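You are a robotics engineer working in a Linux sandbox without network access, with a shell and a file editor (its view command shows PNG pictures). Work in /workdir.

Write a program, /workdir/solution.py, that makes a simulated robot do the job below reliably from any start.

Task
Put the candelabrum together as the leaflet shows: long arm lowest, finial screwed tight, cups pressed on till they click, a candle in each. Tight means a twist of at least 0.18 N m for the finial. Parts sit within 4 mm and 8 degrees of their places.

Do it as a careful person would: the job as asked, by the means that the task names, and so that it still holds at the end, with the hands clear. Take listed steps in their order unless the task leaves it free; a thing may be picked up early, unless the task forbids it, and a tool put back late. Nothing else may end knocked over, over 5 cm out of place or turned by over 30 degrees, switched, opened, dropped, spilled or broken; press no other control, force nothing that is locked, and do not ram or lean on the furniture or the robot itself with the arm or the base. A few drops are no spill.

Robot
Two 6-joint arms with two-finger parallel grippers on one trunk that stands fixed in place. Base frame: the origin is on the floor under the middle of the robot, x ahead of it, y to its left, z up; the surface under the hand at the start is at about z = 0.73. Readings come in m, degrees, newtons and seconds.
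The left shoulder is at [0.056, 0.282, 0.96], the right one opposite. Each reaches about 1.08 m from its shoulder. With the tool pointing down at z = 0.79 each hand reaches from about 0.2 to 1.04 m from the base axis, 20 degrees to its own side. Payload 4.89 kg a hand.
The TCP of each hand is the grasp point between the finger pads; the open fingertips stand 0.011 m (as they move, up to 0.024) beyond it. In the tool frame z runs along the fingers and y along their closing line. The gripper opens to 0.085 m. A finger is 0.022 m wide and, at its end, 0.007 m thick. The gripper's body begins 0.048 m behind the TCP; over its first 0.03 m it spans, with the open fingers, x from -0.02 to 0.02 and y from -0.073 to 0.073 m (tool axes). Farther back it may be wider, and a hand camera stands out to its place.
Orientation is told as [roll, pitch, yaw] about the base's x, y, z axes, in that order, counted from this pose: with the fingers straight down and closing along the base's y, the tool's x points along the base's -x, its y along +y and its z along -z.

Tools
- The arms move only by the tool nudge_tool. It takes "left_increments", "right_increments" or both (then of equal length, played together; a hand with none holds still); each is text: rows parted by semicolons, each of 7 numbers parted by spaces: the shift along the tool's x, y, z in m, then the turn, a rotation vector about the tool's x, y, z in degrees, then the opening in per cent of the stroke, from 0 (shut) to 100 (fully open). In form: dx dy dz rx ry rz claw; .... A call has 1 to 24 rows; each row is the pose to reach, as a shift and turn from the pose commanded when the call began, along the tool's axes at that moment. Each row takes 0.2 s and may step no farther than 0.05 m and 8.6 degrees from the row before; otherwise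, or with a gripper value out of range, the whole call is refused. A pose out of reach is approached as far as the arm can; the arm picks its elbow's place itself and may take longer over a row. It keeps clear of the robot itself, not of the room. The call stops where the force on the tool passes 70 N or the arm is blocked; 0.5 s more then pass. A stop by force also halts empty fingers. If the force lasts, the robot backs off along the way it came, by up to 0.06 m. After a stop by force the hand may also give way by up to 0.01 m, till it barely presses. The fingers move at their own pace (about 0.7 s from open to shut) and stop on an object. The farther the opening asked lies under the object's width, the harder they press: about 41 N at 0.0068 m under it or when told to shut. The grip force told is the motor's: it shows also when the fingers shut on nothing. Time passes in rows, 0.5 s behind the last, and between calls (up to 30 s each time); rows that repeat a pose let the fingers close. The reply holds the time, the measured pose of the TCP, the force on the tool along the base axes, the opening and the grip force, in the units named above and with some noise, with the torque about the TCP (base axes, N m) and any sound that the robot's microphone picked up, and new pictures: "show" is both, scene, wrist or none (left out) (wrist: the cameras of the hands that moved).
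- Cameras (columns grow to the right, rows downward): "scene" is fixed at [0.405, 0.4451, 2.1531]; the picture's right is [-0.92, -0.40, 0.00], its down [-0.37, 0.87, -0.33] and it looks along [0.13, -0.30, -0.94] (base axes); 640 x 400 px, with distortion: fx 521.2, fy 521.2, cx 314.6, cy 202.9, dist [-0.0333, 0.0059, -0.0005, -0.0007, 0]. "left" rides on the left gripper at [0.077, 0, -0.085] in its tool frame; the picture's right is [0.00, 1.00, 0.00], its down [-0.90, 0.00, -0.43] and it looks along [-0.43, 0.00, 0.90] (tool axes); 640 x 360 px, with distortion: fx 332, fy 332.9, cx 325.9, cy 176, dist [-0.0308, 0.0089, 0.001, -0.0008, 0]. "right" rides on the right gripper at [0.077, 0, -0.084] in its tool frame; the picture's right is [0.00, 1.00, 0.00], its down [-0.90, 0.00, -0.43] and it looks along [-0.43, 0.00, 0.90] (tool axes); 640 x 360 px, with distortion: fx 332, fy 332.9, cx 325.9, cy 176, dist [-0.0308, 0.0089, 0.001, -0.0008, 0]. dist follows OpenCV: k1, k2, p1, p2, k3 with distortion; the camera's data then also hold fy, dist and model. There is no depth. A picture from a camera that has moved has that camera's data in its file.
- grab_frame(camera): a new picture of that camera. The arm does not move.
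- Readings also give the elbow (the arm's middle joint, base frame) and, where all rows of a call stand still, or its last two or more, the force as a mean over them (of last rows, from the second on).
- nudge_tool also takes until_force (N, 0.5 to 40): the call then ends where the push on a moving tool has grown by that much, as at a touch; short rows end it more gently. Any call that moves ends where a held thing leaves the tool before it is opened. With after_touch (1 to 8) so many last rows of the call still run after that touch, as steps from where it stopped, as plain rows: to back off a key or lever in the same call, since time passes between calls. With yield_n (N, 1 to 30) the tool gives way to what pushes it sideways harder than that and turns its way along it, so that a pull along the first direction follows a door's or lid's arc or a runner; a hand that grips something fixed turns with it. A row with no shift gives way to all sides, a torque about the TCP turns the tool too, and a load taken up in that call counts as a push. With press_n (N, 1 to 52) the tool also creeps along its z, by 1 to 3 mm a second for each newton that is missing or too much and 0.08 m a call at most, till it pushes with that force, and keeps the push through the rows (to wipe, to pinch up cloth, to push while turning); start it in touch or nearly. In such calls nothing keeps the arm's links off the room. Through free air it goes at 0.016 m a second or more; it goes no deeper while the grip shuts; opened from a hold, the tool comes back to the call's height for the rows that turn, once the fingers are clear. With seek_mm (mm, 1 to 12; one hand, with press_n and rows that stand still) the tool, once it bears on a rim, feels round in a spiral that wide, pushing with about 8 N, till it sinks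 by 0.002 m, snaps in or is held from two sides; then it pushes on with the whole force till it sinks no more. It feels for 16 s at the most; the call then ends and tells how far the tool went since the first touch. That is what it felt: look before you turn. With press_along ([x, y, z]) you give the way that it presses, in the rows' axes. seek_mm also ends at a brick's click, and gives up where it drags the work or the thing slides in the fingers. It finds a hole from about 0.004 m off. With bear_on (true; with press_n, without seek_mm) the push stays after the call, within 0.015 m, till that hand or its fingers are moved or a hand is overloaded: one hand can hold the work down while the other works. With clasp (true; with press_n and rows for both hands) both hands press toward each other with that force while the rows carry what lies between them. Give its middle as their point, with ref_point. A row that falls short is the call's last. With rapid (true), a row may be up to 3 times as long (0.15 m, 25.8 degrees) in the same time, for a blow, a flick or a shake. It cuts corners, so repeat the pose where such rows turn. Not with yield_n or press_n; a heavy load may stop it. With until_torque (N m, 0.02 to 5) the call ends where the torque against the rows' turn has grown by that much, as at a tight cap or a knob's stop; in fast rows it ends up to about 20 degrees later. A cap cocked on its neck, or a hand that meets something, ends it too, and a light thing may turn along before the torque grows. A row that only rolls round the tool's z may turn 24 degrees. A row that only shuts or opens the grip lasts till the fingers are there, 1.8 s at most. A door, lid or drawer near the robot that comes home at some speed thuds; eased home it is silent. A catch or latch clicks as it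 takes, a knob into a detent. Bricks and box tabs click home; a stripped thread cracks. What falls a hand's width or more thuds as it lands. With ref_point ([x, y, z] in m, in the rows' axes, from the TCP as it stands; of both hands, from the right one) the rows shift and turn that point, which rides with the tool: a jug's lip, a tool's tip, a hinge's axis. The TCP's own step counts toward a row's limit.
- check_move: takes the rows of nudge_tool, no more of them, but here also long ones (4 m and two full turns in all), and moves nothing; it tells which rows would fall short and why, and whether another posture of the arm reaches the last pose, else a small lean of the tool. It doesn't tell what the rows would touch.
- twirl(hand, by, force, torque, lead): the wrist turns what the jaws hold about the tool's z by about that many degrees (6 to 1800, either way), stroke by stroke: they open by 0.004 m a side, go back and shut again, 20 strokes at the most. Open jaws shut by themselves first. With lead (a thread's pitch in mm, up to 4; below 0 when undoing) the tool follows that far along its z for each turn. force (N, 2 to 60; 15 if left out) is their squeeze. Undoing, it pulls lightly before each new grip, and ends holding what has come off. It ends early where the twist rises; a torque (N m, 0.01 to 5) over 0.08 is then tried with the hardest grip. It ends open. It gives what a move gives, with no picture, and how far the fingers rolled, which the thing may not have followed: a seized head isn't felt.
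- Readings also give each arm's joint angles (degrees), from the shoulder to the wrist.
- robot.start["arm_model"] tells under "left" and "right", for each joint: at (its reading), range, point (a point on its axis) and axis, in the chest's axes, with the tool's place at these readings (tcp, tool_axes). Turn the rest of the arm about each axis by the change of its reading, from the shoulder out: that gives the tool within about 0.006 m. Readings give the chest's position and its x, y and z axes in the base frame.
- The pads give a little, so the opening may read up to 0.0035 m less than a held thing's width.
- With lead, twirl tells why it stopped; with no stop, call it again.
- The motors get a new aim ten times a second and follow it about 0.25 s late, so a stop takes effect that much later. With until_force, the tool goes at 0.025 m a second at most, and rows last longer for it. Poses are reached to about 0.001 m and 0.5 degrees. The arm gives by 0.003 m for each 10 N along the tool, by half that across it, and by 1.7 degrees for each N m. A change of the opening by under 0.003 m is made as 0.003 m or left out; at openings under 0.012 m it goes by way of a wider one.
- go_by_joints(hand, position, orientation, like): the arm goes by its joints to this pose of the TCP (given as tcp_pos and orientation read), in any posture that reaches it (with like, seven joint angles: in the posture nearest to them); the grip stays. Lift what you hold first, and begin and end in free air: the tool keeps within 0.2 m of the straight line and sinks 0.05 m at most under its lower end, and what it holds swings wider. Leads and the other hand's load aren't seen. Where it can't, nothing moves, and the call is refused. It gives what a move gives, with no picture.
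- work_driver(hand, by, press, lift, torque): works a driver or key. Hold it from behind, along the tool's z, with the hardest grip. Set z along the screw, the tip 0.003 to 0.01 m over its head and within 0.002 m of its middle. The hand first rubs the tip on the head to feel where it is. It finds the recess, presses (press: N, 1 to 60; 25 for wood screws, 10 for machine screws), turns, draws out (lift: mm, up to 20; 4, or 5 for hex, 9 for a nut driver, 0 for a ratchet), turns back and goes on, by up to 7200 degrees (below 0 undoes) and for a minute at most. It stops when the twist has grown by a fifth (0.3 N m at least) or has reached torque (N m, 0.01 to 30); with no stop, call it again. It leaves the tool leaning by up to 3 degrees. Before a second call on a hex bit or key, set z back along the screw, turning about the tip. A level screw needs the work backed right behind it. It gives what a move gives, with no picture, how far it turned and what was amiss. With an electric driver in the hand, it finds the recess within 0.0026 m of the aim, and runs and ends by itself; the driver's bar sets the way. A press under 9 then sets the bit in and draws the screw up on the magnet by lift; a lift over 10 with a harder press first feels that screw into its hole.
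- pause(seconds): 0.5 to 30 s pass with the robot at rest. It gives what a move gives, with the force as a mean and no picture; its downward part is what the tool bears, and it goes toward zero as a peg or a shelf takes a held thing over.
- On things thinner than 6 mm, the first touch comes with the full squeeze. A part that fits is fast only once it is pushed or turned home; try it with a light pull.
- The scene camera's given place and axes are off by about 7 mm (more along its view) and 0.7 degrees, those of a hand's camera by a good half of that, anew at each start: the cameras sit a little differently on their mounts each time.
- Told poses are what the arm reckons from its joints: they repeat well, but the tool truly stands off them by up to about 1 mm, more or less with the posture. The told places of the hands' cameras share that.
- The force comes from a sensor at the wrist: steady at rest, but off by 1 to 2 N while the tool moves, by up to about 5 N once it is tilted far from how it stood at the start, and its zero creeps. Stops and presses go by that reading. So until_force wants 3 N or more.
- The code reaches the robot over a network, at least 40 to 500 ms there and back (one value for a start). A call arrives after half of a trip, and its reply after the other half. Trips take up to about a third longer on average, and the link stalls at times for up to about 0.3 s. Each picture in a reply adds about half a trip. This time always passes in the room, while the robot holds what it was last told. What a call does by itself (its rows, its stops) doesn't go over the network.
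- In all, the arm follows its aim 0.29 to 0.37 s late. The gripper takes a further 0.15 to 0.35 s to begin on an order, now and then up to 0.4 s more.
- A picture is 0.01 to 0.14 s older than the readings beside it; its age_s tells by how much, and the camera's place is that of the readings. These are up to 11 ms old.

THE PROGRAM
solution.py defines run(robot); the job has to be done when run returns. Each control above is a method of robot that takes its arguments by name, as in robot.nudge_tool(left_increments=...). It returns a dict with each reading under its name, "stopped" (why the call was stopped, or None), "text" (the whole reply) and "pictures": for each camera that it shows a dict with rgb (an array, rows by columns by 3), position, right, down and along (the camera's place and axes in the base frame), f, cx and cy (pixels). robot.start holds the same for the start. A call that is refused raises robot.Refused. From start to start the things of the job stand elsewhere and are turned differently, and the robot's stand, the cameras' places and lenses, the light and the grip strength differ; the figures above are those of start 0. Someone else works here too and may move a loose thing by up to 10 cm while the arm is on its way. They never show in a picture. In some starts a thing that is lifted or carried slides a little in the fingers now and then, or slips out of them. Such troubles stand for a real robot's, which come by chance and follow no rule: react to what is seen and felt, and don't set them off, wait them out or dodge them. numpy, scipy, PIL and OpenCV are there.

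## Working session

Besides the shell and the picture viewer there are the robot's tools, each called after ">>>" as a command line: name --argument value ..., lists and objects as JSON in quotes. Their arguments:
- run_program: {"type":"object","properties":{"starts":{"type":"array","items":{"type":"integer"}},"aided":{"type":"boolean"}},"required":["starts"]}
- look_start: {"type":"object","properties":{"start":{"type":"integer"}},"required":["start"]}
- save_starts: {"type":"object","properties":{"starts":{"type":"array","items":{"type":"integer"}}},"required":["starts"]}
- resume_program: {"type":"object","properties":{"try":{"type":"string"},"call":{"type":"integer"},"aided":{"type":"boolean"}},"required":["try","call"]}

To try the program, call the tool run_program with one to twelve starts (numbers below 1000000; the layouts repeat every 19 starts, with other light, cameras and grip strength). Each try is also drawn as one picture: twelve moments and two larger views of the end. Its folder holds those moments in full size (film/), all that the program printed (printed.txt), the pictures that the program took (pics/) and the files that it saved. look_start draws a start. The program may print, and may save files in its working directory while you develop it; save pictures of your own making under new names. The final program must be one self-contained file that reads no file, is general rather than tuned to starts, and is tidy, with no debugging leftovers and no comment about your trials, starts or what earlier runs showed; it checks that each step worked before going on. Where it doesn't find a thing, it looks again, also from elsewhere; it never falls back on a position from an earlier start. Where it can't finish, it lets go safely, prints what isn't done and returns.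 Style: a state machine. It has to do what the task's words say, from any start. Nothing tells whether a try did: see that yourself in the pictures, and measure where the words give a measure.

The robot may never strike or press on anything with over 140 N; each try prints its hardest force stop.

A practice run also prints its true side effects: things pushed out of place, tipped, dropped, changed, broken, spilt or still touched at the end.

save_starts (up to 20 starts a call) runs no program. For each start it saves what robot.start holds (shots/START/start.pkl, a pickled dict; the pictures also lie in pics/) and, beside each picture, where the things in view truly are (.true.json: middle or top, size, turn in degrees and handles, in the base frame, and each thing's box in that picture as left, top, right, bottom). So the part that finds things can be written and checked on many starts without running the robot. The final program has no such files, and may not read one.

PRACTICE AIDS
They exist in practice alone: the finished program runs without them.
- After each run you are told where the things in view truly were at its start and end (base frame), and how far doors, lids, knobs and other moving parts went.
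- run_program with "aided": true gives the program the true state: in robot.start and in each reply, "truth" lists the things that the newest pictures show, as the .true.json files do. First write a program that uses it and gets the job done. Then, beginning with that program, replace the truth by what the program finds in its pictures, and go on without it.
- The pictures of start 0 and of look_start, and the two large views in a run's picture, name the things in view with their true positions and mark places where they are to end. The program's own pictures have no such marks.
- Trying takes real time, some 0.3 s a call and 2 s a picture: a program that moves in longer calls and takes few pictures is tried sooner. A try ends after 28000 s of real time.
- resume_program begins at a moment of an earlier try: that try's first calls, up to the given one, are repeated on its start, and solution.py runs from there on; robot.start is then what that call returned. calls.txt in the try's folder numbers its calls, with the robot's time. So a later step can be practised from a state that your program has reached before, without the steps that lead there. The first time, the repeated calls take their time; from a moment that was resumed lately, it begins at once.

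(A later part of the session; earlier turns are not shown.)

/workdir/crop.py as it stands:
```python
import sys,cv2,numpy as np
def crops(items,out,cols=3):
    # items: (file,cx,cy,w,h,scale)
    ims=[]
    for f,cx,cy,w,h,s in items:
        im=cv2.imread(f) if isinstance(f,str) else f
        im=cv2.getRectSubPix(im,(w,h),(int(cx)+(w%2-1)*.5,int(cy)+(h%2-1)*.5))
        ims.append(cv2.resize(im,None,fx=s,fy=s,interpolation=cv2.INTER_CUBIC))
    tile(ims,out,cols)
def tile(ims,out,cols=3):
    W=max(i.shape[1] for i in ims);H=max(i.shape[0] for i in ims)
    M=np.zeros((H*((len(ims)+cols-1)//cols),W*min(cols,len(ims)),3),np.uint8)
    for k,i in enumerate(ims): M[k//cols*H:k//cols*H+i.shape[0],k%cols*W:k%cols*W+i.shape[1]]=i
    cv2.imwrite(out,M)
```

```bash
cd /workdir && cat dev/p7_job.py
```

```text
# ---------------------------------------------------------------- the job

class State(enum.Enum):
    SURVEY = "look over the whole table"
    CHOOSE = "decide on the next step"
    APPROACH = "hover over a part and measure it"
    GRASP = "take it and lift it"
    CARRY = "bring it over its goal"
    INSERT = "lower it onto its seat"
    SET_DOWN = "lower it onto the table"
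    SCREW = "screw the finial tight"
    PRESS = "press cups home"
    INSPECT = "look the finished work over"
    RECOVER = "free the hands after a trouble"
    FINISH = "clear the hands and report"


class Job:
    """The state machine. Each state is a method that returns the next state or raises Trouble."""

    MOST_TROUBLES, MOST_TRANSFERS = 20, 90
    THREAD_PITCH, TWIST_ASKED, TWIST_NEEDED, HARDEST_PRESS = 1.25, 0.28, 0.2, 50

    # Views round the foot: the tool's yaw, its lean toward the robot, where the foot is in the picture, how far off.
    ORBIT = ((0, 0, 0, -0.15, 0.21), (0, 0, 0.5, -0.15, 0.25), (0, 0, -0.5, -0.15, 0.25), (0, 25, 0, 0, 0.26),
             (-80, 0, 0.35, -0.1, 0.23), (-80, 20, -0.35, -0.1, 0.24), (-150, 0, 0, -0.1, 0.22),
             (80, 0, -0.35, -0.1, 0.23), (80, 20, 0.35, -0.1, 0.24), (150, 0, 0, -0.1, 0.22))
    ROUND_TRIP = ((0, 15, 0, -0.05, 0.34), (-70, 10, 0, 0, 0.33), (70, 10, 0, 0, 0.33))

    def __init__(self, robot):
        self.link = Link(robot)
        self.hands = [Hand(self.link, side) for side in ("left", "right")]
        self.room = Room()
        self.work = self.room.candelabrum
        self.transfer = None
        self.surveys = self.troubles = self.transfers = 0
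        self.up_to_date = False

    def run(self):
        state = State.SURVEY
        while state is not State.FINISH:
            try:
                state = getattr(self, state.name.lower())()
            except Trouble as trouble:
                print(f"Trouble in the step '{state.value}': {trouble}.")
                self.troubles += 1
                state = State.RECOVER if self.troubles <= self.MOST_TROUBLES else State.FINISH
        self.finish()

    # ---- moving and looking

    def planner(self, without=None):
        return Planner(self.room, self.hands, without)

    def travel(self, hand, goal, planner=None):
        """Takes a hand to a pose by a clear route. Returns False, unmoved, where there is none."""
        route = hand.reaches(goal) and (planner or self.planner()).route(hand, goal)
        for pose in route or ():
            if norm(hand.aim.step_to(pose)) > 1e-4:
                hand.move(pose)
        return bool(route)

    def bring(self, hand, goal, planner=None):
        if not self.travel(hand, goal, planner):
            raise Trouble(f"there is no clear way for the {hand.side} hand")

    def make_way_for(self, hand):
        for other in self.hands:
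            if other is not hand and norm(other.aim.p - other.home.p) > 0.02:
                self.bring(other, other.home)

    def views_from(self, hand, poses):
        self.make_way_for(hand)
        hand.open_to(FULL_OPENING)
        return [hand.look() for pose in poses if self.travel(hand, pose)]

    def overview(self, hand):
        """Pictures of this hand's half of the table; from other places in each survey."""
        dx, dy, yaw = ((0, 0, 0), (-0.04, 0.06, -25), (0.02, -0.08, 20))[self.surveys % 3]
        return self.views_from(hand, [Pose(tool_axes(hand.sign * yaw), [x + dx, hand.sign * (y + dy), 1.04])
                                      for row, y in enumerate((0.5, 0.28, 0.06))
                                      for x in (0.44, 0.61, 0.78)[::(-1) ** row]])

    def views_round(self, hand, centre, stations):
        bearing, poses = hand.bearing(centre), []
        for yaw, lean, u, v, distance in stations:
            R = turn(toward(bearing - 90), lean) @ tool_axes(bearing + yaw)
            camera = Pose(R) @ CAMERA_IN_TOOL
            poses.append(Pose(R, centre - distance * unit(camera.R @ [u, v, 1]) - camera.p))
        return self.views_from(hand, [pose for pose in poses if pose.p[2] > self.room.table + 0.155])

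    def find_foot(self, views):
        matches = TopView(views, Room.CENTRE, Room.HALF_SIZE).matches(FOOT, 0, 360, self.room.table)
        for foot in matches[:4]:
            fit([foot], clearest(views, foot, 5), (10, 10, 0, 0, 0, 0), (14, 8, 4, 2))
            foot.score += agreement([foot], clearest(views, foot, 5))
        if not matches:
            raise Trouble("the foot is not in sight")
        return max(matches[:4], key=lambda foot: foot.score)

    def measure_bare_foot(self, guess):
        """Looks at the foot from all sides. This also tells how each camera sits on its mount."""
        self.work.foot.part = guess
        places, headings = [], []
        for hand in self.hands:
            views = self.views_round(hand, guess.pose([0, 0, 0.05]), self.ORBIT)
            if len(views) < 4:
                raise Trouble("the foot cannot be seen from enough sides")
            foot = Thing(FOOT, guess.pose)
            fit([foot], views, (15, 15, 5, 0, 0, 0), (20, 14, 10, 7, 5, 3, 2), camera=hand.camera)
            hand.camera.calibrated = True
            for view in views:
                view.mask_fingers()
            foot.pose = Pose(turn(EZ, shank_heading(foot, views)), foot.pose.p)
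            fit([foot], views, (2, 2, 2, 0, 0, 0), (1.5, 1, 1, 0.7), camera=hand.camera)
            if min(agreement([foot], [view]) for view in views) < 0.35:
                raise Trouble("the pictures of the foot do not agree")
            places.append(foot.pose.p)
            headings.append(heading(foot.pose.x))
        if norm(places[0] - places[1]) > 5 * MM:
            raise Trouble("the foot has moved")
        yaw = 90 + wrap(headings[0] + wrap(headings[1] - headings[0], 90) / 2 - 90, 90)
        self.work.foot.part = Thing(FOOT, Pose(turn(EZ, yaw), np.mean(places, axis=0)))
        self.room.table = self.work.foot.part.pose.p[2]

    def find_work(self, guess, views):
        """Finds where the candelabrum, as far as it is built, now stands and how it is turned."""
        work, views = self.work, clearest(views, guess, 6)
        before = work.foot.part.pose
        moves = [Pose(turn(EZ, yaw) @ before.R, guess.pose.p) @ before.inverse() for yaw in range(-88, 90, 4)]
        scores = [agreement([Thing(part.kind, move @ part.pose) for part in work.parts[1:3]], views[:3])
                  for move in moves]
        work.displace(moves[int(np.argmax(scores))])
        if work.follow(views, self.room.table) < SEEN:
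            raise Trouble("the candelabrum is not as it was built")

    def review_seats(self):
        """Looks the candelabrum over and notes which seats hold their parts. Returns whether all was as thought."""
        centre = self.work.foot.part.pose([0, 0, 0.13])
        views = [view for hand in self.hands for view in self.views_round(hand, centre, self.ROUND_TRIP)]
        if not views or self.work.follow(views, self.room.table) < SEEN:
            raise Trouble("the candelabrum is not where it stood")
        as_thought = True
        for seat in self.work.seats:
            if seat.carrier.part:
                score = self.work.shows(seat, views)
                if seat.part and score < 0.3:
                    print(f"A {seat.kind.name} is not on its seat.")
                    self.work.unmount(seat)
                    as_thought = False
                elif not seat.part and score > 0.55:
                    self.work.mount(seat)
                    as_thought = False
        return as_thought

    def follow_work(self, views, focus):
        if self.work.follow(views, self.room.table, focus) < 0.35:
            raise Trouble("the candelabrum is not where it stood")

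    # ---- states

    def survey(self):
        room = self.room
        views = [view for hand in self.hands[::-1] for view in self.overview(hand)]
        self.surveys += 1
        guess = self.find_foot(views)
        if self.work.arms[0].part:
            self.find_work(guess, views)
            self.review_seats()
        else:
            self.measure_bare_foot(guess)
        for view in views:
            view.mask_fingers()
        top = TopView(views, Room.CENTRE, Room.HALF_SIZE)
        room.chart(top)
        leaflet = leaflet_points(views, room.table)
        room.leaflet = room.leaflet if leaflet is None else leaflet
        room.loose = detect(top, room.table, room.on_table, self.work.parts)
        room.props = room.props or [Thing(PROPS[thing.kind], thing.pose) for thing in room.loose
                                    if thing.kind in PROPS and thing.upright]
        self.up_to_date = True
        return State.CHOOSE

    def choose(self):
        if not self.up_to_date:
            return State.SURVEY
        for stage in self.work.stages:
            empty = [seat for seat in stage if not seat.part]
            if empty:
                self.transfer = self.plan_for(max(empty, key=lambda seat: seat.pose.p[0]))
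                self.transfers += 1
                return State.APPROACH if self.transfers <= self.MOST_TRANSFERS else State.FINISH
            if not all(seat.fast for seat in stage):
                return State.SCREW if stage[0].kind is FINIAL else State.PRESS
        return State.INSPECT

    def plan_for(self, seat):
        """The next transfer toward filling a seat. A part that hems in the wanted one is moved first."""
        def access(thing):
            planner = self.planner(thing)
            return min(map(cost_of, filter(None, (planner.grip(hand, thing) for hand in self.hands))), default=99)

        things = [thing for thing in self.room.loose if thing.kind is seat.kind]
        if not things:
            raise Trouble(f"no {seat.kind.name} is in sight")
        direct = [self.planner(thing).transfer(thing, seat) for thing in things if thing.upright]
        if any(direct):
            return min(filter(None, direct), key=cost_of)
        for cost, thing in sorted(((access(thing), thing) for thing in things), key=operator.itemgetter(0)):
            in_the_way = [other for other in self.room.loose if not other.upright and other is not thing
                          and norm(other.middle - thing.middle) < 0.08 and cost > 6 and access(other) < cost]
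            for mover in (*in_the_way, thing):
                transfer = self.planner(mover).staging(mover, seat if mover is thing else None)
                if transfer:
                    return transfer
        raise Trouble(f"no {seat.kind.name} can be got at")

    def approach(self):
        room, (_, hand, thing, pick, opening, _) = self.room, self.transfer
        self.make_way_for(hand)
        hover, before = pick.raised(HOVER), thing.pose
        if hand.opening != opening:
            hand.open_to(opening)
        asides = [hover.shifted(side * 0.05 * hover.y + rise * EZ) for rise in (0.045, 0) for side in (1, -1)]
        planner = self.planner()
        asides = [pose for pose in asides if hand.reaches(pose) and planner.gap(hand, pose, opening) > 0.02]
        views = [hand.look() for pose in asides[:1] if self.travel(hand, pose)]
        self.bring(hand, hover)
        views.append(hand.look())
        centre = thing.middle
        room.loose.remove(thing)
        known = [*self.work.parts, *room.loose]
        found = detect(TopView(views, centre, (0.1 + thing.kind.radius,) * 2), room.table,
                       lambda point: norm(flat(point - centre)) < 0.04, known, [thing])
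        found = [other for other in found if agreement([other], views[-1:], known) > 0.4]
        if not found:
            raise Trouble(f"the {thing.kind.name} is not where it was")
        seen = min(found, key=lambda other: norm(other.middle - centre))
        room.loose.append(seen)
        room.ground(seen, views)
        if seen.kind.round:
            seen.pose = Pose(shortest_turn(before.z, seen.pose.z) @ before.R, seen.pose.p)
        pick = seen.pose @ before.inverse() @ pick
        step = hover.step_to(pick.raised(HOVER))
        if (seen.kind is not thing.kind or norm(step[:3]) > 0.012 or norm(step[3:]) > 0.15
                or self.planner(seen).crowding(hand, pick, opening, seen.kind.width) == math.inf):
            return State.CHOOSE
        self.transfer = self.transfer._replace(thing=seen, pick=pick)
        return State.GRASP

    def close_on(self, hand, tool, kind):
        """Lowers the open fingers round a part and shuts them."""
        hand.settle(tool.raised(HOVER - 0.01))
        if hand.go(tool, 0.005, until_force=6):
            if hand.pose.p[2] > tool.p[2] + 3 * MM:
                raise Trouble(f"the fingers met something on their way down to the {kind.name}")
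            tool = hand.pose.raised(MM)
        hand.settle(tool)
        hand.open_to(kind.squeeze)
        if not hand.grips(kind):
            raise Trouble(f"the fingers shut to {hand.width / MM:.0f} mm, which is not the {kind.name}'s width")

    def let_go(self, hand, slack=RELEASE_SLACK):
        hand.load = None
        hand.go(hand.pose, 0.01)
        hand.open_to(hand.width + slack)
        hand.move(hand.aim.raised(HOVER), 0.012)

    def grasp(self):
        _, hand, thing, pick, _, _ = self.transfer
        self.close_on(hand, pick, thing.kind)
        self.room.loose.remove(thing)
        hand.take(thing)
        hand.move(pick.raised(0.025), 0.005, until_force=20)
        hand.move(pick.raised(HOVER), 0.02)
        return State.CARRY

    def carry(self):
        hand, goal = self.transfer.hand, self.transfer.goal
        hand.look()
        place = self.planner().place(hand, hand.load, goal)
        if not place:
            raise Trouble(f"the {hand.load.kind.name} cannot be put there as it now lies in the fingers")
        self.bring(hand, place.tool.raised(HOVER))
        return State.INSERT if isinstance(goal, Seat) else State.SET_DOWN

    def insert(self):
        hand, seat = self.transfer.hand, self.transfer.goal
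        depth = seat.entry - seat.play

        def aligned(views, twist=0):
            self.follow_work(views, seat.pose([0, 0, seat.entry]))
            goal = seat.pose.raised(seat.play)
            spin = heading(goal.R.T @ hand.aim.R @ hand.load.pose.x)
            spin = spin if seat.kind.round else 180 * round(spin / 180) + twist
            return goal @ Pose(turn(EZ, spin)) @ hand.load.pose.inverse()

        def height():
            return hand.carried.pose.p[2] - seat.pose.p[2] - seat.play

        for twist in (0, 4, -4):
            views = [hand.look(self.work.parts)]
            tool = aligned(views, twist)
            if norm(hand.aim.step_to(tool)[3:]) > 0.2:
                return State.CARRY
            hand.settle(tool.raised(depth + 0.012))
            views.append(hand.look(self.work.parts))
            tool = aligned(views, twist)
            hand.settle(tool.raised(depth + 0.005))
            hand.go(tool.raised(-0.005), 0.002, until_force=4)
            allowed = min(0.42 * depth, 0.005)
            if height() > allowed:
                hand.feel_in()
            if abs(height()) < allowed:
                self.work.mount(seat)
                self.let_go(hand)
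                views = [hand.look()]
                self.follow_work(views, seat.pose.p)
                if self.work.shows(seat, views) < 0.3:
                    raise Trouble(f"the {seat.kind.name} does not show on its seat")
                return State.CHOOSE
            hand.move(hand.aim.raised(depth + 0.01), 0.005)
            hand.move(tool.raised(HOVER))
        raise Trouble(f"the {seat.kind.name} does not go onto its seat")

    def set_down(self):
        hand, spot = self.transfer.hand, self.transfer.goal
        view = hand.look()
        probes = view.project(spot.point + lattice(*[np.linspace(-0.03, 0.03, 9)] * 2, [0]))
        if (sample(view.maps["table"], probes)[view.shows(probes)] < 0.3).sum() > 10:
            raise Trouble("the place to set the part down is not free")
        place = self.planner().place(hand, hand.load, spot)
        if not place or norm(hand.aim.step_to(place.tool)[3:]) > 0.3:
            return State.CARRY
        hand.settle(place.tool.raised(0.015))
        hand.go(place.tool.raised(-0.008), 0.002, until_force=4)
        thing = hand.carried
        if thing.bottom > self.room.table + 0.007:
            hand.move(place.tool.raised(HOVER), 0.01)
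            raise Trouble(f"the {thing.kind.name} met something above the table")
        if spot.heading is None:
            thing.pose = Pose(turn(EZ, heading(thing.pose.x)), flat(thing.pose.p) + EZ * self.room.table)
        self.room.loose.append(thing)
        self.let_go(hand)
        return State.CHOOSE

    def take_hold(self, hand, seat, tool, planner):
        """Grips a part that sits on its seat. Returns the tool's pose there and the force on it before the grip."""
        grip, opening = seat.part.pose.inverse() @ tool, seat.kind.width + SLACK
        hand.open_to(opening)
        self.bring(hand, tool.raised(HOVER), planner)
        views = [hand.look()]
        self.follow_work(views, seat.pose.p)
        if self.work.shows(seat, views) < 0.3:
            raise Trouble(f"the {seat.kind.name} does not show on its seat")
        unloaded = hand.rest()
        self.close_on(hand, seat.part.pose @ grip, seat.kind)
        return seat.part.pose @ grip, unloaded

    def best_grip(self, seat, hands, planner, leans=LEANS):
        grips = [(planner.grip(hand, seat.part, leans), hand) for hand in hands]
        if not any(grip for grip, _ in grips):
            raise Trouble(f"the {seat.kind.name} is out of reach on its seat")
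        grip, hand = min(((grip, hand) for grip, hand in grips if grip), key=lambda pair: pair[0].cost)
        return hand, grip.tool

    def screw(self):
        seat = self.work.finial
        hand, tool = self.best_grip(seat, self.hands, self.planner(seat.part), leans=(0,))
        self.make_way_for(hand)
        tool, _ = self.take_hold(hand, seat, tool, self.planner())
        for _ in range(7):
            reply = self.link.call("twirl", hand=hand.side, by=720, lead=self.THREAD_PITCH, torque=self.TWIST_ASKED)
            hand.aim, hand.opening = hand.pose, hand.width
            sunk = min(reply["fingers rolled"] / 360 * self.THREAD_PITCH * MM, seat.part.pose.p[2] - seat.pose.p[2])
            seat.part.pose, tool = seat.part.pose.raised(-sunk), tool.raised(-sunk)
            hand.settle(tool)
            if reply["stopped"] and hand.twist_held(self.TWIST_NEEDED):
                break
        else:
            raise Trouble("the finial does not come tight")
        self.let_go(hand)
        seat.part.pose = seat.pose
        views = [hand.look()]
        self.follow_work(views, seat.pose.p)
        if self.work.shows(seat, views) < 0.3:
            raise Trouble("the finial is stuck above its seat")
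        seat.fast = True
        return State.CHOOSE

    def press(self):
        """The cups of the long arm lie outside the foot, so they are pressed together lest it tip."""
        seat = next(seat for seat in self.work.cups if not seat.fast)
        if seat.carrier.kind is LONG_ARM:
            seats = sorted(self.work.cups[:2], key=lambda seat: -seat.pose.p[1])
            candidates = [[hand] for hand in self.hands]
        else:
            seats, candidates = [seat], [self.hands]
        held = []
        for seat, hands in zip(seats, candidates):
            planners = self.planner(seat.part), self.planner()
            for planner, (other, *_) in itertools.product(planners, held):
                planner.avoid(other.pose)
            hand, tool = self.best_grip(seat, hands, planners[0])
            if not held:
                self.make_way_for(hand)
            held.append((hand, seat, *self.take_hold(hand, seat, tool, planners[1])))
        clicks, pushing = sum(seat.fast for seat in seats), held
        while pushing and clicks < len(seats):
            for hand, *_ in pushing:
                clicks += clicks_in(hand.play([hand.aim.raised(-1.5 * MM)] * 3))
            pushing = [(hand, seat, tool, unloaded) for hand, seat, tool, unloaded in pushing
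                       if hand.reading("mean force")[2] - unloaded[2] < self.HARDEST_PRESS
                       and hand.pose.p[2] > tool.p[2] - 6 * MM and hand.aim.p[2] > tool.p[2] - 0.04]
        for share in (0.35, 0.5, 1):
            for hand, *_ in held:
                hand.play([hand.aim.raised(share * (hand.pose.p[2] - hand.aim.p[2]))])
        for hand, seat, _, unloaded in held:
            seat.fast = clicks >= len(seats) or hand.resists_pull(unloaded)
            if seat.fast:
                seat.part.pose = seat.pose
        for hand, *_ in held:
            self.let_go(hand)
        if not all(seat.fast for seat in seats):
            raise Trouble("a cup did not click home")
        for hand, *_ in held[1:]:
            planner = self.planner()
            planner.avoid(held[0][0].pose)
            self.bring(hand, hand.home, planner)
        return State.CHOOSE

    def inspect(self):
        if self.review_seats():
            return State.FINISH
        raise Trouble("the candelabrum is not complete")

    def recover(self):
        self.up_to_date = False
        for hand in self.hands:
            hand.aim = hand.aim if norm(hand.aim.p - hand.pose.p) < 0.05 else hand.pose
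            if hand.load and not hand.grips(hand.load.kind):
                hand.load = None
            if not hand.load and hand.aim.p[2] < 1.03:
                hand.withdraw()
        for hand in self.hands:
            if hand.load:
                spots = [Spot(point, angle) for angle in (None, *range(0, 360, 90))
                         for point in np.roll(self.room.spots(hand.carried)[:8], -self.troubles, axis=0)]
                planner = self.planner()
                spot = next((spot for spot in spots if planner.place(hand, hand.load, spot)), None)
                if not spot:
                    raise Trouble(f"there is no place to put the {hand.load.kind.name} down")
                self.transfer = Transfer(0, hand, None, None, None, spot)
                return State.CARRY
        return State.SURVEY

    def finish(self):
        for hand in self.hands:
            try:
                if hand.load:
                    hand.go(hand.aim.raised(self.room.table - hand.carried.bottom), 0.004, until_force=4)
                    hand.load = None
                if hand.aim.p[2] < 1.03:
                    hand.withdraw()
                self.bring(hand, hand.home)
            except Trouble as trouble:
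                print(f"The {hand.side} hand stays where it is: {trouble}.")
        undone = collections.Counter(f"{seat.kind.name} {'not made fast' if seat.part else 'not put on'}"
                                     for seat in self.work.seats if not (seat.part and seat.fast))
        if undone:
            print("Not done: " + "; ".join(f"{count} x {what}" for what, count in undone.items()) + ".")
        else:
            print("The candelabrum is together.")


def run(robot):
    Job(robot).run()
```

```bash
cd /workdir && cat dev/dbg.py vt.py; ls runs runs/016*; cat t14.py
```

```text
# ======== development hooks (not part of the final program)
import pickle, time, traceback
np.set_printoptions(precision=4, suppress=True, linewidth=200)
DBG = dict(views=[], truth=[], job=None, n=0, state='', t0=time.time(), calls=0)
LOG = open('log.txt', 'w')
def log(*a): print(*a, file=LOG); LOG.flush()
def mmv(v): return '[' + ' '.join('%.1f' % (x * 1000) for x in v) + ']'
def desc(t): return '%s yaw %.0f lean %.0f' % (mmv(t.p), wrap(heading(t.y) - 90), math.degrees(math.asin(t.x[2])))
NAMES = {'candelabrum foot': 'foot', 'candle cup': 'cup', 'dinner candle': 'candle'}
def vs(t):
    c = [u for u in DBG['truth'] if NAMES.get(u['name'], u['name']) == t.kind.name]
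    if not c: return ''
    u = min(c, key=lambda u: norm(t.middle - u['centre']))
    return 'err %s tilt %.0f/%d' % (mmv(t.middle - u['centre']), t.tilt, u['tilt']) + (' yaw %.1f' % wrap(heading(t.pose.x) - u['yaw'], 90) if t.kind.flanges or t.kind is FOOT else '')
def hook(cls, name):
    def deco(f):
        old = getattr(cls, name); setattr(cls, name, lambda self, *a, **k: f(old, self, *a, **k))
    return deco
@hook(Link, 'call')
def _(old, self, control, **k):
    r = old(self, control, **k); DBG['calls'] += 1
    if control == 'grab_frame': DBG['pic'] = r['pictures'][k['camera']]; DBG['truth'] = r.get('truth') or []
    else:
        extra = [l[:150] for l in r['text'].split('\n') if l and not l.startswith(('left', 'right', 'chest', 'clock')) and 'changed by as much' not in l]
        if extra: log('   >> #%d' % DBG['calls'], control, extra)
    return r
@hook(Hand, 'look')
def _(old, self, *a):
    before = self.load
    v = old(self, *a); J = DBG['job']; v.n = len(DBG['views'])
    pk = lambda t: (t.kind.name, t.pose.R, t.pose.p)
    pic = dict(DBG['pic']); pic['rgb'] = cv2.imencode('.png', np.asarray(pic['rgb']))[1]
    rec = dict(n=v.n, state=DBG['state'], call=DBG['calls'], side=self.side, pic=pic, tool=(v.tool.R, v.tool.p), width=v.opening, mount=(self.camera.mount.R, self.camera.mount.p), truth=DBG['truth'],
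               parts=[pk(t) for t in J.work.parts], loose=[pk(t) for t in J.room.loose], load=self.load and pk(self.carried), before=before and pk(before), table=J.room.table)
    DBG['views'].append(0)
    with open('views.pkl', 'ab') as f: pickle.dump(rec, f)
    if self.load:
        s = before.pose.step_to(self.load.pose)
        log('   v%d load %.2f moved %s %.1f deg' % (v.n, self.load.score, mmv(self.load.middle - before.middle), math.degrees(norm(s[3:]))), vs(self.carried))
    return v
@hook(Hand, 'go')
def _(old, self, goal, pace, **k):
    r = old(self, goal, pace, **k)
    if k.get('until_force', 99) < 10 and (r or self.load): log('   touch' if r else '   NO touch', 'above goal %.1f' % ((self.pose.p[2] - goal.p[2]) * 1000), 'lat', mmv((self.pose.p - goal.p)[:2]), self.reading('force'))
    return r
@hook(Hand, 'twist_held')
def _(old, self, n):
    c = DBG['calls']; r = old(self, n); log('   twist held', r, DBG['calls'] - c, 'calls'); return r
@hook(Candelabrum, 'follow')
def _(old, self, views, *a):
    p = self.foot.part.pose; r = old(self, views, *a)
    log('   v%d follow %.2f moved %s' % (views[-1].n, r, mmv(self.foot.part.pose.p - p.p)), vs(self.foot.part), *[vs(a.part)[-9:] for a in self.arms if a.part]); return r
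@hook(Candelabrum, 'shows')
def _(old, self, seat, views):
    r = old(self, seat, views); log('   shows', seat.kind.name, 'on' if seat.part else 'EMPTY', '%.2f' % r, vs(seat.part) if seat.part and len(views) == 1 else ''); return r
@hook(Room, 'ground')
def _(old, self, thing, views):
    a = vs(thing); old(self, thing, views); log('   v%d seen' % views[-1].n, thing.kind.name, '%.2f' % thing.score, mmv(thing.middle), 'tilt %.0f' % thing.tilt, a, '->', vs(thing))
for _s in State:
    def _f(old, self, _s=_s):
        DBG['job'] = self; DBG['state'] = _s.name
        if _s not in (State.CHOOSE, State.GRASP): log('%s #%d t=%.0f cpu=%.0f' % (_s.name, DBG['calls'], self.link.readings['clock'], time.process_time()))
        try: r = old(self)
        except Trouble as e: log('!! TROUBLE #%d v%d' % (DBG['calls'], len(DBG['views'])), _s.name, e); raise
        except Exception: log(traceback.format_exc()); raise
        if _s is State.SURVEY: log('   found', [(t.kind.name, round(float(t.score), 2), round(t.tilt)) for t in self.room.loose], 'table %.4f' % self.room.table, mmv(self.work.foot.part.pose.p))
        if _s is State.CHOOSE and r is State.APPROACH:
            t = self.transfer; log('PLAN', t.thing.kind.name, 'tilt %.0f' % t.thing.tilt, t.hand.side, 'cost %.1f' % t.cost, desc(t.pick), '->', 'seat ' + mmv(t.goal.pose.p) if isinstance(t.goal, Seat) else (mmv(t.goal.point), t.goal.heading))
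        return r
    hook(Job, _s.name.lower())(_f)
# offline helpers
import pickle,glob,os,sys,json,time
for f in sorted(glob.glob('/workdir/dev/p[1-7]_*.py')): exec(compile(open(f).read(),f,'exec'))
from crop import tile
np.set_printoptions(precision=3,suppress=True,linewidth=200)
STARTS=[int(f.split('start')[1].split('/')[0]) for f in sorted(glob.glob('/workdir/runs/01[45]_*/data.pkl'))]
def load(start):
    data,truth=pickle.load(open(glob.glob(f'/workdir/runs/01[45]_start{start}/data.pkl')[0],'rb'))
    cams={s:Camera() for s in('left','right')}; V=[]
    for tag,side,p,R,pos,w in data:
        v=View(p,cams[side],Pose(R,pos),w); v.tag=tag; v.side=side; V.append(v)
    return V,cams,truth
def rpy(r,p,y): return Rotation.from_euler('xyz',[r,p,y],degrees=True).as_matrix()@POINTING_DOWN
def snap(run,tag,hand,cam=None):
    p,truth,last=pickle.load(open(glob.glob(f'/workdir/runs/{run:03d}_*/snap_{tag}.pkl')[0],'rb'))
    v=View(p,cam or Camera(),Pose(rpy(*last[hand+'_orientation']),last[hand+'_tcp_pos']),min(.085,last[hand+'_grip_width'])); v.side=hand; v.truth=truth
    return v
def bgr(v): return np.ascontiguousarray(np.clip(v.rgb,0,255).astype(np.uint8)[...,::-1])
def grey(m): return cv2.cvtColor((np.clip(m,0,1)*255).astype(np.uint8),cv2.COLOR_GRAY2BGR)
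def overlay(v,things,size=450,pad=15,whole=False):
    cs=[Contour(s,t.pose,v,[(o,u.pose) for u in things for o in u.kind.pieces if o is not s]) for t in things for s in t.kind.pieces]
    P=np.vstack([c.pixels for c in cs]+[np.zeros((0,2))])
    if len(P)==0: whole=True
    if whole: lo,hi=np.zeros(2,int),np.array(v.size)
    else: lo=np.maximum(P.min(0)-pad,0).astype(int); hi=np.minimum(P.max(0)+pad,v.size).astype(int)
    scale=size/max(hi-lo)
    im=cv2.resize(bgr(v)[lo[1]:hi[1],lo[0]:hi[0]],None,fx=scale,fy=scale,interpolation=cv2.INTER_CUBIC)
    for c in cs:
        for p,o in zip(c.pixels,c.outline):
            q=((p-lo+0.5)*scale-0.5)*16
            cv2.circle(im,(int(q[0]),int(q[1])),14,(0,255,0) if o else (255,255,0),-1,cv2.LINE_AA,4)
    return im
NAMES={'candelabrum foot':'foot','candle cup':'cup','dinner candle':'candle'}
def loadcal(s):
    res=pickle.load(open('/workdir/mounts.pkl','rb')); V,cams,truth=load(s)
    for side in cams:
        R,p,fp=res[s,side]; cams[side].mount=Pose(R,p); cams[side].calibrated=True
    for v in V: v.mask_fingers()
    f=[t for t in truth if t['name']=='candelabrum foot'][0]
    return V,cams,truth,Thing(FOOT,Pose(turn(EZ,f['yaw']),(res[s,'left'][2]+res[s,'right'][2])/2))
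def versus(t,truth):
    c=[u for u in truth if NAMES.get(u['name'],u['name'])==t.kind.name]
    u=min(c,key=lambda u:norm(t.middle-u['centre'])); e=(t.middle-u['centre'])*1000
    if norm(e)>15: return None,'FALSE at %s tilt %.0f'%(t.middle,t.tilt)
    if 'arm' in t.kind.name: dy=wrap(heading(t.pose.x)-u['yaw'],180)
    else: dy=wrap(heading(t.pose.z)+90-u['yaw']) if u['tilt']>20 else 0
    return u,'err %s yaw %.0f tilt %.0f/%d'%(e.round(1),dy,t.tilt,u['tilt'])
runs:
003_start3
004_start3
005_start3
006_start3
007_start3
008_start3
009_start3
010_start3
011_start3
012_start3
013_start3
014_start100
014_start101
014_start102
015_start103
015_start104
015_start105
015_start106
015_start108
015_start109
015_start111
015_start112
015_start114
016_start100
016_start112

runs/016_start100:
calls.txt
film.png
log.txt
printed.txt
solution.py
views.pkl

runs/016_start112:
calls.txt
film.png
log.txt
printed.txt
solution.py
from vt import *
class FL: readings={'chest position':[0,0,.96],**{s+'_orientation':[0,0,0] for s in('left','right')},'left_tcp_pos':[.42,.55,1.08],'right_tcp_pos':[.42,-.55,1.08],'left_grip_width':.085,'right_grip_width':.085}
def desc(tool): return '%s yaw %.0f lean %.0f'%(tool.p,heading(tool.y)-90,math.degrees(math.asin(tool.x[2])))
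def world(s):
    f=f'/tmp/world{s}.pkl'; room=Room()
    if not os.path.exists(f):
        V,cams,truth,foot=loadcal(s); sv=[v for v in V if v.tag=='survey']
        foot.pose=Pose(turn(EZ,90+wrap(heading(foot.pose.x)-90,90)),foot.pose.p)
        top=TopView(sv,room.CENTRE,room.HALF_SIZE); room.chart(top)
        found=detect(top,.73,room.on_table,[foot])
        print(s,[(t.kind.name,round(t.score,2),versus(t,truth)[1]) for t in found if not versus(t,truth)[0] or t.score<.55],len(found))
        pickle.dump((room.maps,leaflet_points(sv,.73),(foot.pose.R,foot.pose.p),[(t.kind.name,t.pose.R,t.pose.p,t.score) for t in found]),open(f,'wb'))
    room.maps,room.leaflet,fp,L=pickle.load(open(f,'rb')); K={k.name:k for k in LOOSE_KINDS}
    room.candelabrum.foot.part=Thing(FOOT,Pose(*fp)); room.loose=[Thing(K[n],Pose(R,p),sc) for n,R,p,sc in L]
    room.props=[Thing(PROPS[t.kind],t.pose) for t in room.loose if t.kind in PROPS]
    return room
if __name__=='__main__':
  verbose='-v' in sys.argv
  for s in map(int,[a for a in sys.argv[1:] if a!='-v']):
    room=world(s); hands=[Hand(FL,x) for x in('left','right')]; C=room.candelabrum; T0=time.time(); line=[]
    for stage in C.stages:
        for seat in sorted(stage,key=lambda s:-s.pose.p[0]):
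            while not seat.part:
                t0=time.time(); things=sorted([t for t in room.loose if t.kind is seat.kind],key=lambda t:(not t.upright,-t.score))
                tr=min(filter(None,(Planner(room,hands,t).transfer(t,seat) for t in things if t.upright)),key=cost_of,default=None) or next(filter(None,(Planner(room,hands,t).staging(t,seat) for t in things)),None)
                if not tr: print('NO PLAN',seat.kind.name,[(t.middle,t.tilt) for t in things]); C.mount(seat); break
                thing=tr.thing; P=Planner(room,hands,thing); spot=tr.goal if tr.goal is not seat else None
                h=tr.hand; load=Thing(thing.kind,tr.pick.inverse()@thing.pose)
                place=P.place(h,load,tr.goal)
                h.load=None; FL.readings[h.side+'_grip_width']=tr.opening; r1=Planner(room,hands).route(h,tr.pick.raised(HOVER))
                h.aim=tr.pick.raised(HOVER); h.load=load; FL.readings[h.side+'_grip_width']=thing.kind.width; r2=P.route(h,place.tool.raised(HOVER)); h.aim=place.tool.raised(HOVER)
                if verbose and (spot or tr.cost>4): print(seat.kind.name,'tilt %.0f'%thing.tilt,h.side,'cost %.1f'%tr.cost,desc(tr.pick),'->',spot and spot.heading,desc(place.tool),'%.1fs'%(time.time()-t0))
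                line.append('%s%s%s:%.0f%s'%(seat.kind.name[:2],h.side[0].upper(),'' if not spot else 'lu'[spot.heading is None],tr.cost,'' if r1 and r2 else ' NOROUTE%d%d'%(not r1,not r2)))
                if spot:
                    thing.pose=place.tool@load.pose
                    if spot.heading is None: thing.pose=Pose(p=spot.point)
                else: room.loose.remove(thing); C.mount(seat)
    print(s,'%.0fs'%(time.time()-T0),' '.join(line))
```

```bash
cd /workdir && cut -c1-190 runs/016_start112/log.txt | head -190
```

```text
SURVEY #0 t=0 cpu=1
   found [('finial', 0.92, 113), ('cup', 0.87, 89), ('drip pan', 0.83, 2), ('short arm', 0.82, 10), ('drip pan', 0.81, 4), ('cup', 0.79, 90), ('drip pan', 0.78, 2), ('drip pan', 0.77, 2), ('
PLAN long arm tilt 1 right cost 5.4 [771.0 110.9 758.0] yaw 81 lean 0 -> seat [600.6 -102.4 800.3]
APPROACH #145 t=234 cpu=28
   v39 seen long arm 0.88 [771.6 111.4 750.3] tilt 2 err [0.6 0.4 -2.7] tilt 2/0 yaw 0.0 -> err [0.6 0.4 -2.7] tilt 2/0 yaw 0.0
CARRY #166 t=290 cpu=31
   v40 load 0.91 moved [0.6 -0.3 -4.2] 3.6 deg err [0.4 -0.2 1.6] tilt 2/0 yaw -0.0
INSERT #170 t=296 cpu=32
   v41 load 0.88 moved [0.0 0.0 0.3] 0.2 deg err [0.4 -0.1 0.9] tilt 0/2 yaw -0.1
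   v41 follow 0.78 moved [0.2 -0.5 -0.0] err [-0.2 0.1 0.2] tilt 0/0 yaw -0.5
   v42 load 0.87 moved [-0.1 0.0 0.1] 0.1 deg err [0.3 0.1 1.1] tilt 0/2 yaw 0.5
   v42 follow 0.80 moved [-0.0 0.0 -0.0] err [-0.2 0.1 0.2] tilt 0/0 yaw -0.5
   touch above goal 29.4 lat [-0.4 -0.4] [0.3, 0.2, -2.7]
   >> #180 nudge_tool ['the right tool went since the first touch: [-0.0022, 0.0012, -0.001]']
   v43 follow 0.80 moved [-2.3 0.7 0.0] err [0.5 -0.2 0.2] tilt 0/0 yaw -1.5  yaw -0.5
   shows long arm on 0.87 err [0.5 -0.2 0.2] tilt 0/0 yaw -0.5
PLAN short arm tilt 10 left cost 3.5 [708.7 291.3 763.0] yaw -4 lean 10 -> seat [598.5 -102.2 814.2]
APPROACH #185 t=337 cpu=33
   v45 seen short arm 0.79 [709.8 291.0 765.0] tilt 10 err [-0.2 0.0 0.0] tilt 10/10 yaw 0.5 -> err [-0.2 0.0 0.0] tilt 10/10 yaw 0.5
CARRY #203 t=372 cpu=36
   v46 load 0.90 moved [0.2 -0.3 -0.4] 0.2 deg err [-0.4 0.0 0.3] tilt 10/10 yaw 0.7
INSERT #207 t=380 cpu=36
   v47 load 0.83 moved [-0.1 0.2 -0.1] 0.1 deg err [-0.2 0.2 0.6] tilt 0/0 yaw -0.3
   v47 follow 0.74 moved [-0.3 0.8 0.6] err [0.2 0.7 0.8] tilt 0/0 yaw -1.4  yaw -0.4
   v48 load 0.88 moved [-0.1 0.1 0.1] 0.2 deg err [0.3 0.3 0.4] tilt 0/0 yaw -0.4
   v48 follow 0.77 moved [0.0 -0.1 0.1] err [0.3 0.5 0.9] tilt 0/0 yaw -1.4  yaw -0.4
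   touch above goal 4.8 lat [0.2 0.1] [-0.4, -0.2, -1.7]
   v49 follow 0.79 moved [0.1 -0.1 -0.0] err [0.4 0.4 0.9] tilt 0/0 yaw -1.4  yaw -0.4  yaw -0.4
   shows short arm on 0.86 err [0.4 0.4 0.9] tilt 0/0 yaw -0.4
PLAN finial tilt 113 right cost 24.2 [456.5 -369.6 758.9] yaw 75 lean 12 -> ('[520.0 -540.0 730.3]', 150)
APPROACH #224 t=406 cpu=42
   v51 seen finial 0.87 [454.7 -377.8 740.2] tilt 111 err [0.7 0.2 0.2] tilt 111/113 -> err [0.7 0.2 0.2] tilt 111/113
CARRY #247 t=452 cpu=43
   v52 load 0.90 moved [-0.2 -0.2 -0.0] 0.2 deg err [-0.0 0.9 -0.8] tilt 111/113
SET_DOWN #252 t=462 cpu=43
   v53 load 0.90 moved [-0.1 0.2 0.1] 0.2 deg err [0.8 -0.2 -1.2] tilt 90/92
   touch above goal 6.0 lat [0.1 0.3] [1.0, -0.6, 0.7]
PLAN finial tilt 90 right cost 14.1 [514.3 -536.4 757.8] yaw -30 lean -36 -> ('[520.0 -540.0 730.3]', None)
APPROACH #260 t=475 cpu=44
   v55 seen finial 0.90 [520.5 -539.9 743.8] tilt 89 err [0.5 0.1 0.8] tilt 89/90 -> err [0.5 0.1 0.8] tilt 89/90
CARRY #279 t=507 cpu=46
   v56 load 0.63 moved [-3.6 0.0 6.8] 0.3 deg err [5.6 -3.3 -3.0] tilt 89/90
SET_DOWN #284 t=517 cpu=46
   v57 load 0.71 moved [-0.6 -0.1 -3.0] 13.0 deg err [0.4 0.1 -5.9] tilt 13/1
CARRY #286 t=518 cpu=46
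   v58 load 0.69 moved [0.0 -0.0 -0.1] 0.0 deg err [0.4 0.0 -5.9] tilt 13/1
SET_DOWN #289 t=524 cpu=46
   v59 load 0.74 moved [0.2 0.0 0.1] 0.1 deg err [0.1 -0.8 -5.5] tilt 0/14
   touch above goal 4.0 lat [0.3 0.1] [2.2, -0.5, 0.0]
PLAN finial tilt 0 right cost 1.3 [520.1 -539.7 757.9] yaw -30 lean 0 -> seat [598.4 -101.6 828.9]
APPROACH #297 t=537 cpu=47
   v61 seen finial 0.68 [522.6 -544.2 750.8] tilt 0 err [0.0 -0.5 -0.2] tilt 0/0 -> err [-0.4 -0.2 0.8] tilt 0/0
CARRY #316 t=568 cpu=48
   v62 load 0.67 moved [-0.1 0.0 -0.0] 0.1 deg err [0.0 -0.3 0.6] tilt 0/0
INSERT #320 t=576 cpu=48
   v63 load 0.73 moved [-0.0 -0.3 0.1] 0.1 deg err [0.8 -0.6 0.4] tilt 0/0
   v63 follow 0.79 moved [0.4 -0.8 -0.4] err [0.9 -0.4 0.4] tilt 0/0 yaw -1.5  yaw -0.6  yaw -0.5
   v64 load 0.84 moved [-0.1 -0.1 -0.0] 0.0 deg err [0.0 -0.4 0.2] tilt 0/0
   v64 follow 0.80 moved [-0.1 0.2 0.1] err [0.8 -0.2 0.6] tilt 0/0 yaw -1.5  yaw -0.4  yaw -0.6
   touch above goal 4.9 lat [0.2 0.1] [0.2, 0.0, 0.8]
   v65 follow 0.81 moved [-0.1 -0.0 -0.1] err [0.7 -0.2 0.5] tilt 0/0 yaw -1.5  yaw -0.5  yaw -0.5
   shows finial on 0.73 err [0.7 -0.2 0.4] tilt 0/0
SCREW #334 t=596 cpu=49
   v66 follow 0.73 moved [-0.3 0.7 0.3] err [0.3 0.5 0.8] tilt 0/0 yaw -1.4  yaw -0.3  yaw -0.4
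   shows finial on 0.73 err [0.3 0.5 0.7] tilt 0/0
   >> #354 twirl ['fingers rolled: 720.0', 'strokes: 6']
   >> #357 twirl ['fingers rolled: 720.0', 'strokes: 6']
   >> #360 twirl ['fingers rolled: 720.0', 'strokes: 6']
   >> #363 twirl ['fingers rolled: 0.0', 'strokes: 2', 'stopped: the twist at the wrist rose to the torque asked for']
   twist held False 54 calls
   >> #420 twirl ['fingers rolled: 8.0', 'strokes: 2', 'stopped: the twist at the wrist rose to the torque asked for']
   twist held False 54 calls
   >> #477 twirl ['fingers rolled: 0.0', 'strokes: 2', 'stopped: the twist at the wrist rose to the torque asked for']
   twist held False 54 calls
   >> #534 twirl ['fingers rolled: 0.0', 'strokes: 2', 'stopped: the twist at the wrist rose to the torque asked for']
   twist held False 54 calls
!! TROUBLE #592 v67 SCREW the finial does not come tight
RECOVER #592 t=1148 cpu=51
SURVEY #595 t=1153 cpu=51
   v70 follow 0.73 moved [0.1 0.1 -0.2] err [0.7 -0.1 0.1] tilt 0/0 yaw -1.4  yaw -0.4  yaw -0.4
   v90 follow 0.74 moved [0.1 0.3 -1.1] err [0.7 0.2 -1.0] tilt 0/0 yaw -1.4  yaw -0.4  yaw -0.4
   shows long arm on 0.80 
   shows short arm on 0.80 
   shows finial on 0.81 
   shows drip pan EMPTY 0.09 
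   shows drip pan EMPTY 0.09 
   shows drip pan EMPTY 0.10 
   shows drip pan EMPTY 0.15 
   shows cup EMPTY 0.15 
   shows cup EMPTY 0.06 
   shows cup EMPTY 0.04 
   shows cup EMPTY 0.16 
   found [('cup', 0.84, 90), ('drip pan', 0.8, 1), ('drip pan', 0.79, 1), ('drip pan', 0.79, 2), ('cup', 0.78, 91), ('drip pan', 0.77, 1), ('candle', 0.75, 1), ('cup', 0.73, 1), ('candle', 0
SCREW #681 t=1292 cpu=68
   v91 follow 0.75 moved [-0.3 0.1 1.6] err [0.4 0.3 0.6] tilt 0/0 yaw -1.3  yaw -0.2  yaw -0.3
   shows finial on 0.78 err [0.4 0.3 1.1] tilt 0/0
   >> #702 twirl ['fingers rolled: 0.0', 'strokes: 2', 'stopped: the twist at the wrist rose to the torque asked for']
   twist held False 54 calls
   >> #759 twirl ['fingers rolled: 0.0', 'strokes: 2', 'stopped: the twist at the wrist rose to the torque asked for']
   twist held False 54 calls
   >> #816 twirl ['fingers rolled: 0.0', 'strokes: 2', 'stopped: the twist at the wrist rose to the torque asked for']
   twist held False 54 calls
   >> #876 twirl ['fingers rolled: 12.0', 'strokes: 2', 'stopped: the twist at the wrist rose to the torque asked for']
   twist held False 54 calls
   >> #933 twirl ['fingers rolled: 8.0', 'strokes: 2', 'stopped: the twist at the wrist rose to the torque asked for']
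   twist held False 54 calls
   >> #990 twirl ['fingers rolled: 13.0', 'strokes: 2', 'stopped: the twist at the wrist rose to the torque asked for']
   twist held False 54 calls
   >> #1047 twirl ['fingers rolled: 16.0', 'strokes: 2', 'stopped: the twist at the wrist rose to the torque asked for']
   twist held True 29 calls
   v92 follow 0.79 moved [-0.0 0.6 0.0] err [-0.6 0.9 0.6] tilt 0/0 yaw -1.4  yaw -0.3  yaw -0.4
   shows finial on 0.84 err [-0.6 0.9 1.1] tilt 0/0
PLAN drip pan tilt 2 left cost 1.2 [499.3 116.0 766.8] yaw -45 lean -2 -> seat [666.3 -21.0 834.6]
APPROACH #1083 t=1929 cpu=70
   v94 seen drip pan 0.69 [499.3 115.1 751.5] tilt 1 err [0.3 0.1 0.5] tilt 1/0 -> err [0.3 0.1 0.5] tilt 1/0
CARRY #1102 t=1961 cpu=72
   v95 load 0.92 moved [-0.7 0.0 0.2] 0.5 deg err [-0.2 -0.1 0.1] tilt 1/1
INSERT #1106 t=1967 cpu=73
   v96 load 0.76 moved [-0.2 -0.1 0.5] 0.5 deg err [0.8 0.1 -0.1] tilt 1/1
   v96 follow 0.73 moved [0.2 -0.2 -0.2] err [-0.4 0.7 0.4] tilt 0/0 yaw -1.4  yaw -0.3  yaw -0.5
   v97 load 0.81 moved [-0.0 -0.2 -0.3] 0.3 deg err [0.7 -0.6 -0.6] tilt 0/1
   v97 follow 0.73 moved [0.0 -0.0 0.3] err [-0.4 0.7 0.7] tilt 0/0 yaw -1.4  yaw -0.3  yaw -0.5
   touch above goal 4.3 lat [0.3 0.0] [-0.6, -0.1, 0.6]
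   v98 follow 0.73 moved [0.2 0.2 -0.1] err [-0.2 0.9 0.6] tilt 0/0 yaw -1.3  yaw -0.2  yaw -0.5
   shows drip pan on 0.70 err [0.6 0.2 1.1] tilt 0/0
PLAN drip pan tilt 1 left cost 1.2 [497.1 181.1 768.6] yaw -45 lean 1 -> seat [650.6 -145.2 858.6]
APPROACH #1122 t=1991 cpu=74
   v100 seen drip pan 0.70 [497.3 180.8 751.4] tilt 1 err [0.3 -0.2 0.4] tilt 1/0 -> err [0.3 -0.2 0.4] tilt 1/0
CARRY #1144 t=2028 cpu=76
   v101 load 0.91 moved [0.1 0.2 -0.2] 0.4 deg err [0.2 0.4 0.7] tilt 1/0
INSERT #1148 t=2035 cpu=76
   v102 load 0.82 moved [-0.2 -0.1 0.5] 0.5 deg err [-0.1 -0.1 -0.6] tilt 1/1
   v102 follow 0.75 moved [-0.4 0.0 0.4] err [-0.5 1.0 1.0] tilt 0/0 yaw -1.3  yaw -0.2  yaw -0.4
   v103 load 0.82 moved [-0.2 -0.2 0.4] 0.4 deg err [0.4 0.2 -0.4] tilt 0/1
   v103 follow 0.77 moved [0.0 0.1 0.4] err [-0.5 1.0 1.3] tilt 0/0 yaw -1.3  yaw -0.2  yaw -0.5
   touch above goal 3.3 lat [0.1 -0.5] [-0.4, -0.5, 1.0]
   v104 follow 0.69 moved [-0.0 -0.2 -1.2] err [-0.5 0.8 0.1] tilt 0/0 yaw -1.4  yaw -0.3  yaw -0.5
   shows drip pan on 0.63 err [0.2 0.7 0.6] tilt 0/0
PLAN drip pan tilt 1 left cost 1.1 [495.2 247.1 768.8] yaw -45 lean 1 -> seat [546.8 -57.0 858.1]
APPROACH #1168 t=2063 cpu=77
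   v106 seen drip pan 0.69 [495.3 246.8 751.8] tilt 2 err [-0.7 -0.2 0.8] tilt 2/0 -> err [-0.7 -0.2 0.8] tilt 2/0
CARRY #1190 t=2099 cpu=79
   v107 load 0.85 moved [-0.1 -0.3 -0.4] 0.3 deg err [-0.8 -0.2 -0.2] tilt 1/1
INSERT #1194 t=2106 cpu=79
   v108 load 0.87 moved [-0.1 0.2 0.5] 0.4 deg err [0.4 0.2 0.2] tilt 0/1
   v108 follow 0.76 moved [-0.1 0.1 0.4] err [-0.6 0.9 0.6] tilt 0/0 yaw -1.4  yaw -0.3  yaw -0.5
   v109 load 0.87 moved [-0.3 -0.0 0.0] 0.1 deg err [0.4 0.2 -0.3] tilt 0/1
   v109 follow 0.75 moved [0.0 -0.0 0.0] err [-0.6 0.9 0.6] tilt 0/0 yaw -1.4  yaw -0.3  yaw -0.5
   touch above goal 4.4 lat [-0.2 -0.0] [0.4, 0.0, 0.9]
   v110 follow 0.71 moved [-0.1 0.2 -0.2] err [-0.7 1.1 0.3] tilt 0/0 yaw -1.4  yaw -0.3  yaw -0.5
   shows drip pan on 0.53 err [-0.4 0.3 0.8] tilt 0/0
PLAN drip pan tilt 1 left cost 1.1 [493.2 312.6 768.4] yaw 30 lean 0 -> seat [530.4 -181.0 834.3]
APPROACH #1211 t=2130 cpu=81
   v112 seen drip pan 0.71 [493.6 312.8 751.6] tilt 1 err [-0.4 -0.2 0.6] tilt 1/0 -> err [-0.4 -0.2 0.6] tilt 1/0
CARRY #1230 t=2162 cpu=83
   v113 load 0.87 moved [-0.3 -0.1 0.1] 0.1 deg err [-0.1 -0.1 -0.3] tilt 1/0
   >> #1234 nudge_tool ['heard: thud', 'stopped in row 4 (left hand): the held thing left the tool; the commanded pose is now the measured one']
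!! TROUBLE #1234 v114 CARRY the drip pan slipped out of the left hand
RECOVER #1234 t=2168 cpu=83
SURVEY #1237 t=2173 cpu=83
   v118 follow 0.72 moved [0.2 0.1 -0.4] err [-0.4 0.5 -0.2] tilt 0/0 yaw -1.5  yaw -0.4  yaw -0.5
   v135 follow 0.71 moved [0.0 0.3 -0.5] err [-0.3 0.8 -0.7] tilt 0/0 yaw -1.6  yaw -0.4  yaw -0.6
   shows long arm on 0.77 
   shows short arm on 0.70 
   shows finial on 0.76 
   shows drip pan EMPTY 0.09 
   shows drip pan on 0.72 
   shows drip pan on 0.68 
   shows drip pan on 0.67 
   shows cup EMPTY 0.14 
   shows cup EMPTY 0.18 
   shows cup EMPTY 0.16 
   shows cup EMPTY 0.25 
   found [('cup', 0.83, 91), ('drip pan', 0.79, 172), ('cup', 0.78, 90), ('candle', 0.72, 1), ('candle', 0.71, 0), ('candle', 0.67, 0), ('candle', 0.67, 1), ('cup', 0.66, 1), ('cup', 0.65, 1
!! TROUBLE #1319 v136 CHOOSE no drip pan can be got at
RECOVER #1319 t=2304 cpu=135
SURVEY #1319 t=2304 cpu=135
   v151 follow 0.74 moved [0.0 0.1 -0.5] err [-0.3 0.5 -0.2] tilt 0/0 yaw -1.5  yaw -0.3  yaw -0.6
   v159 follow 0.72 moved [0.0 0.4 -0.4] err [-0.3 0.9 -0.6] tilt 0/0 yaw -1.5  yaw -0.4  yaw -0.6
   shows long arm on 0.77 
   shows short arm on 0.71 
   shows finial on 0.77 
   shows drip pan EMPTY 0.09 
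   shows drip pan on 0.69 
   shows drip pan on 0.68 
   shows drip pan on 0.70 
   shows cup EMPTY 0.13 
   shows cup EMPTY 0.18 
   shows cup EMPTY 0.17 
   shows cup EMPTY 0.26 
```

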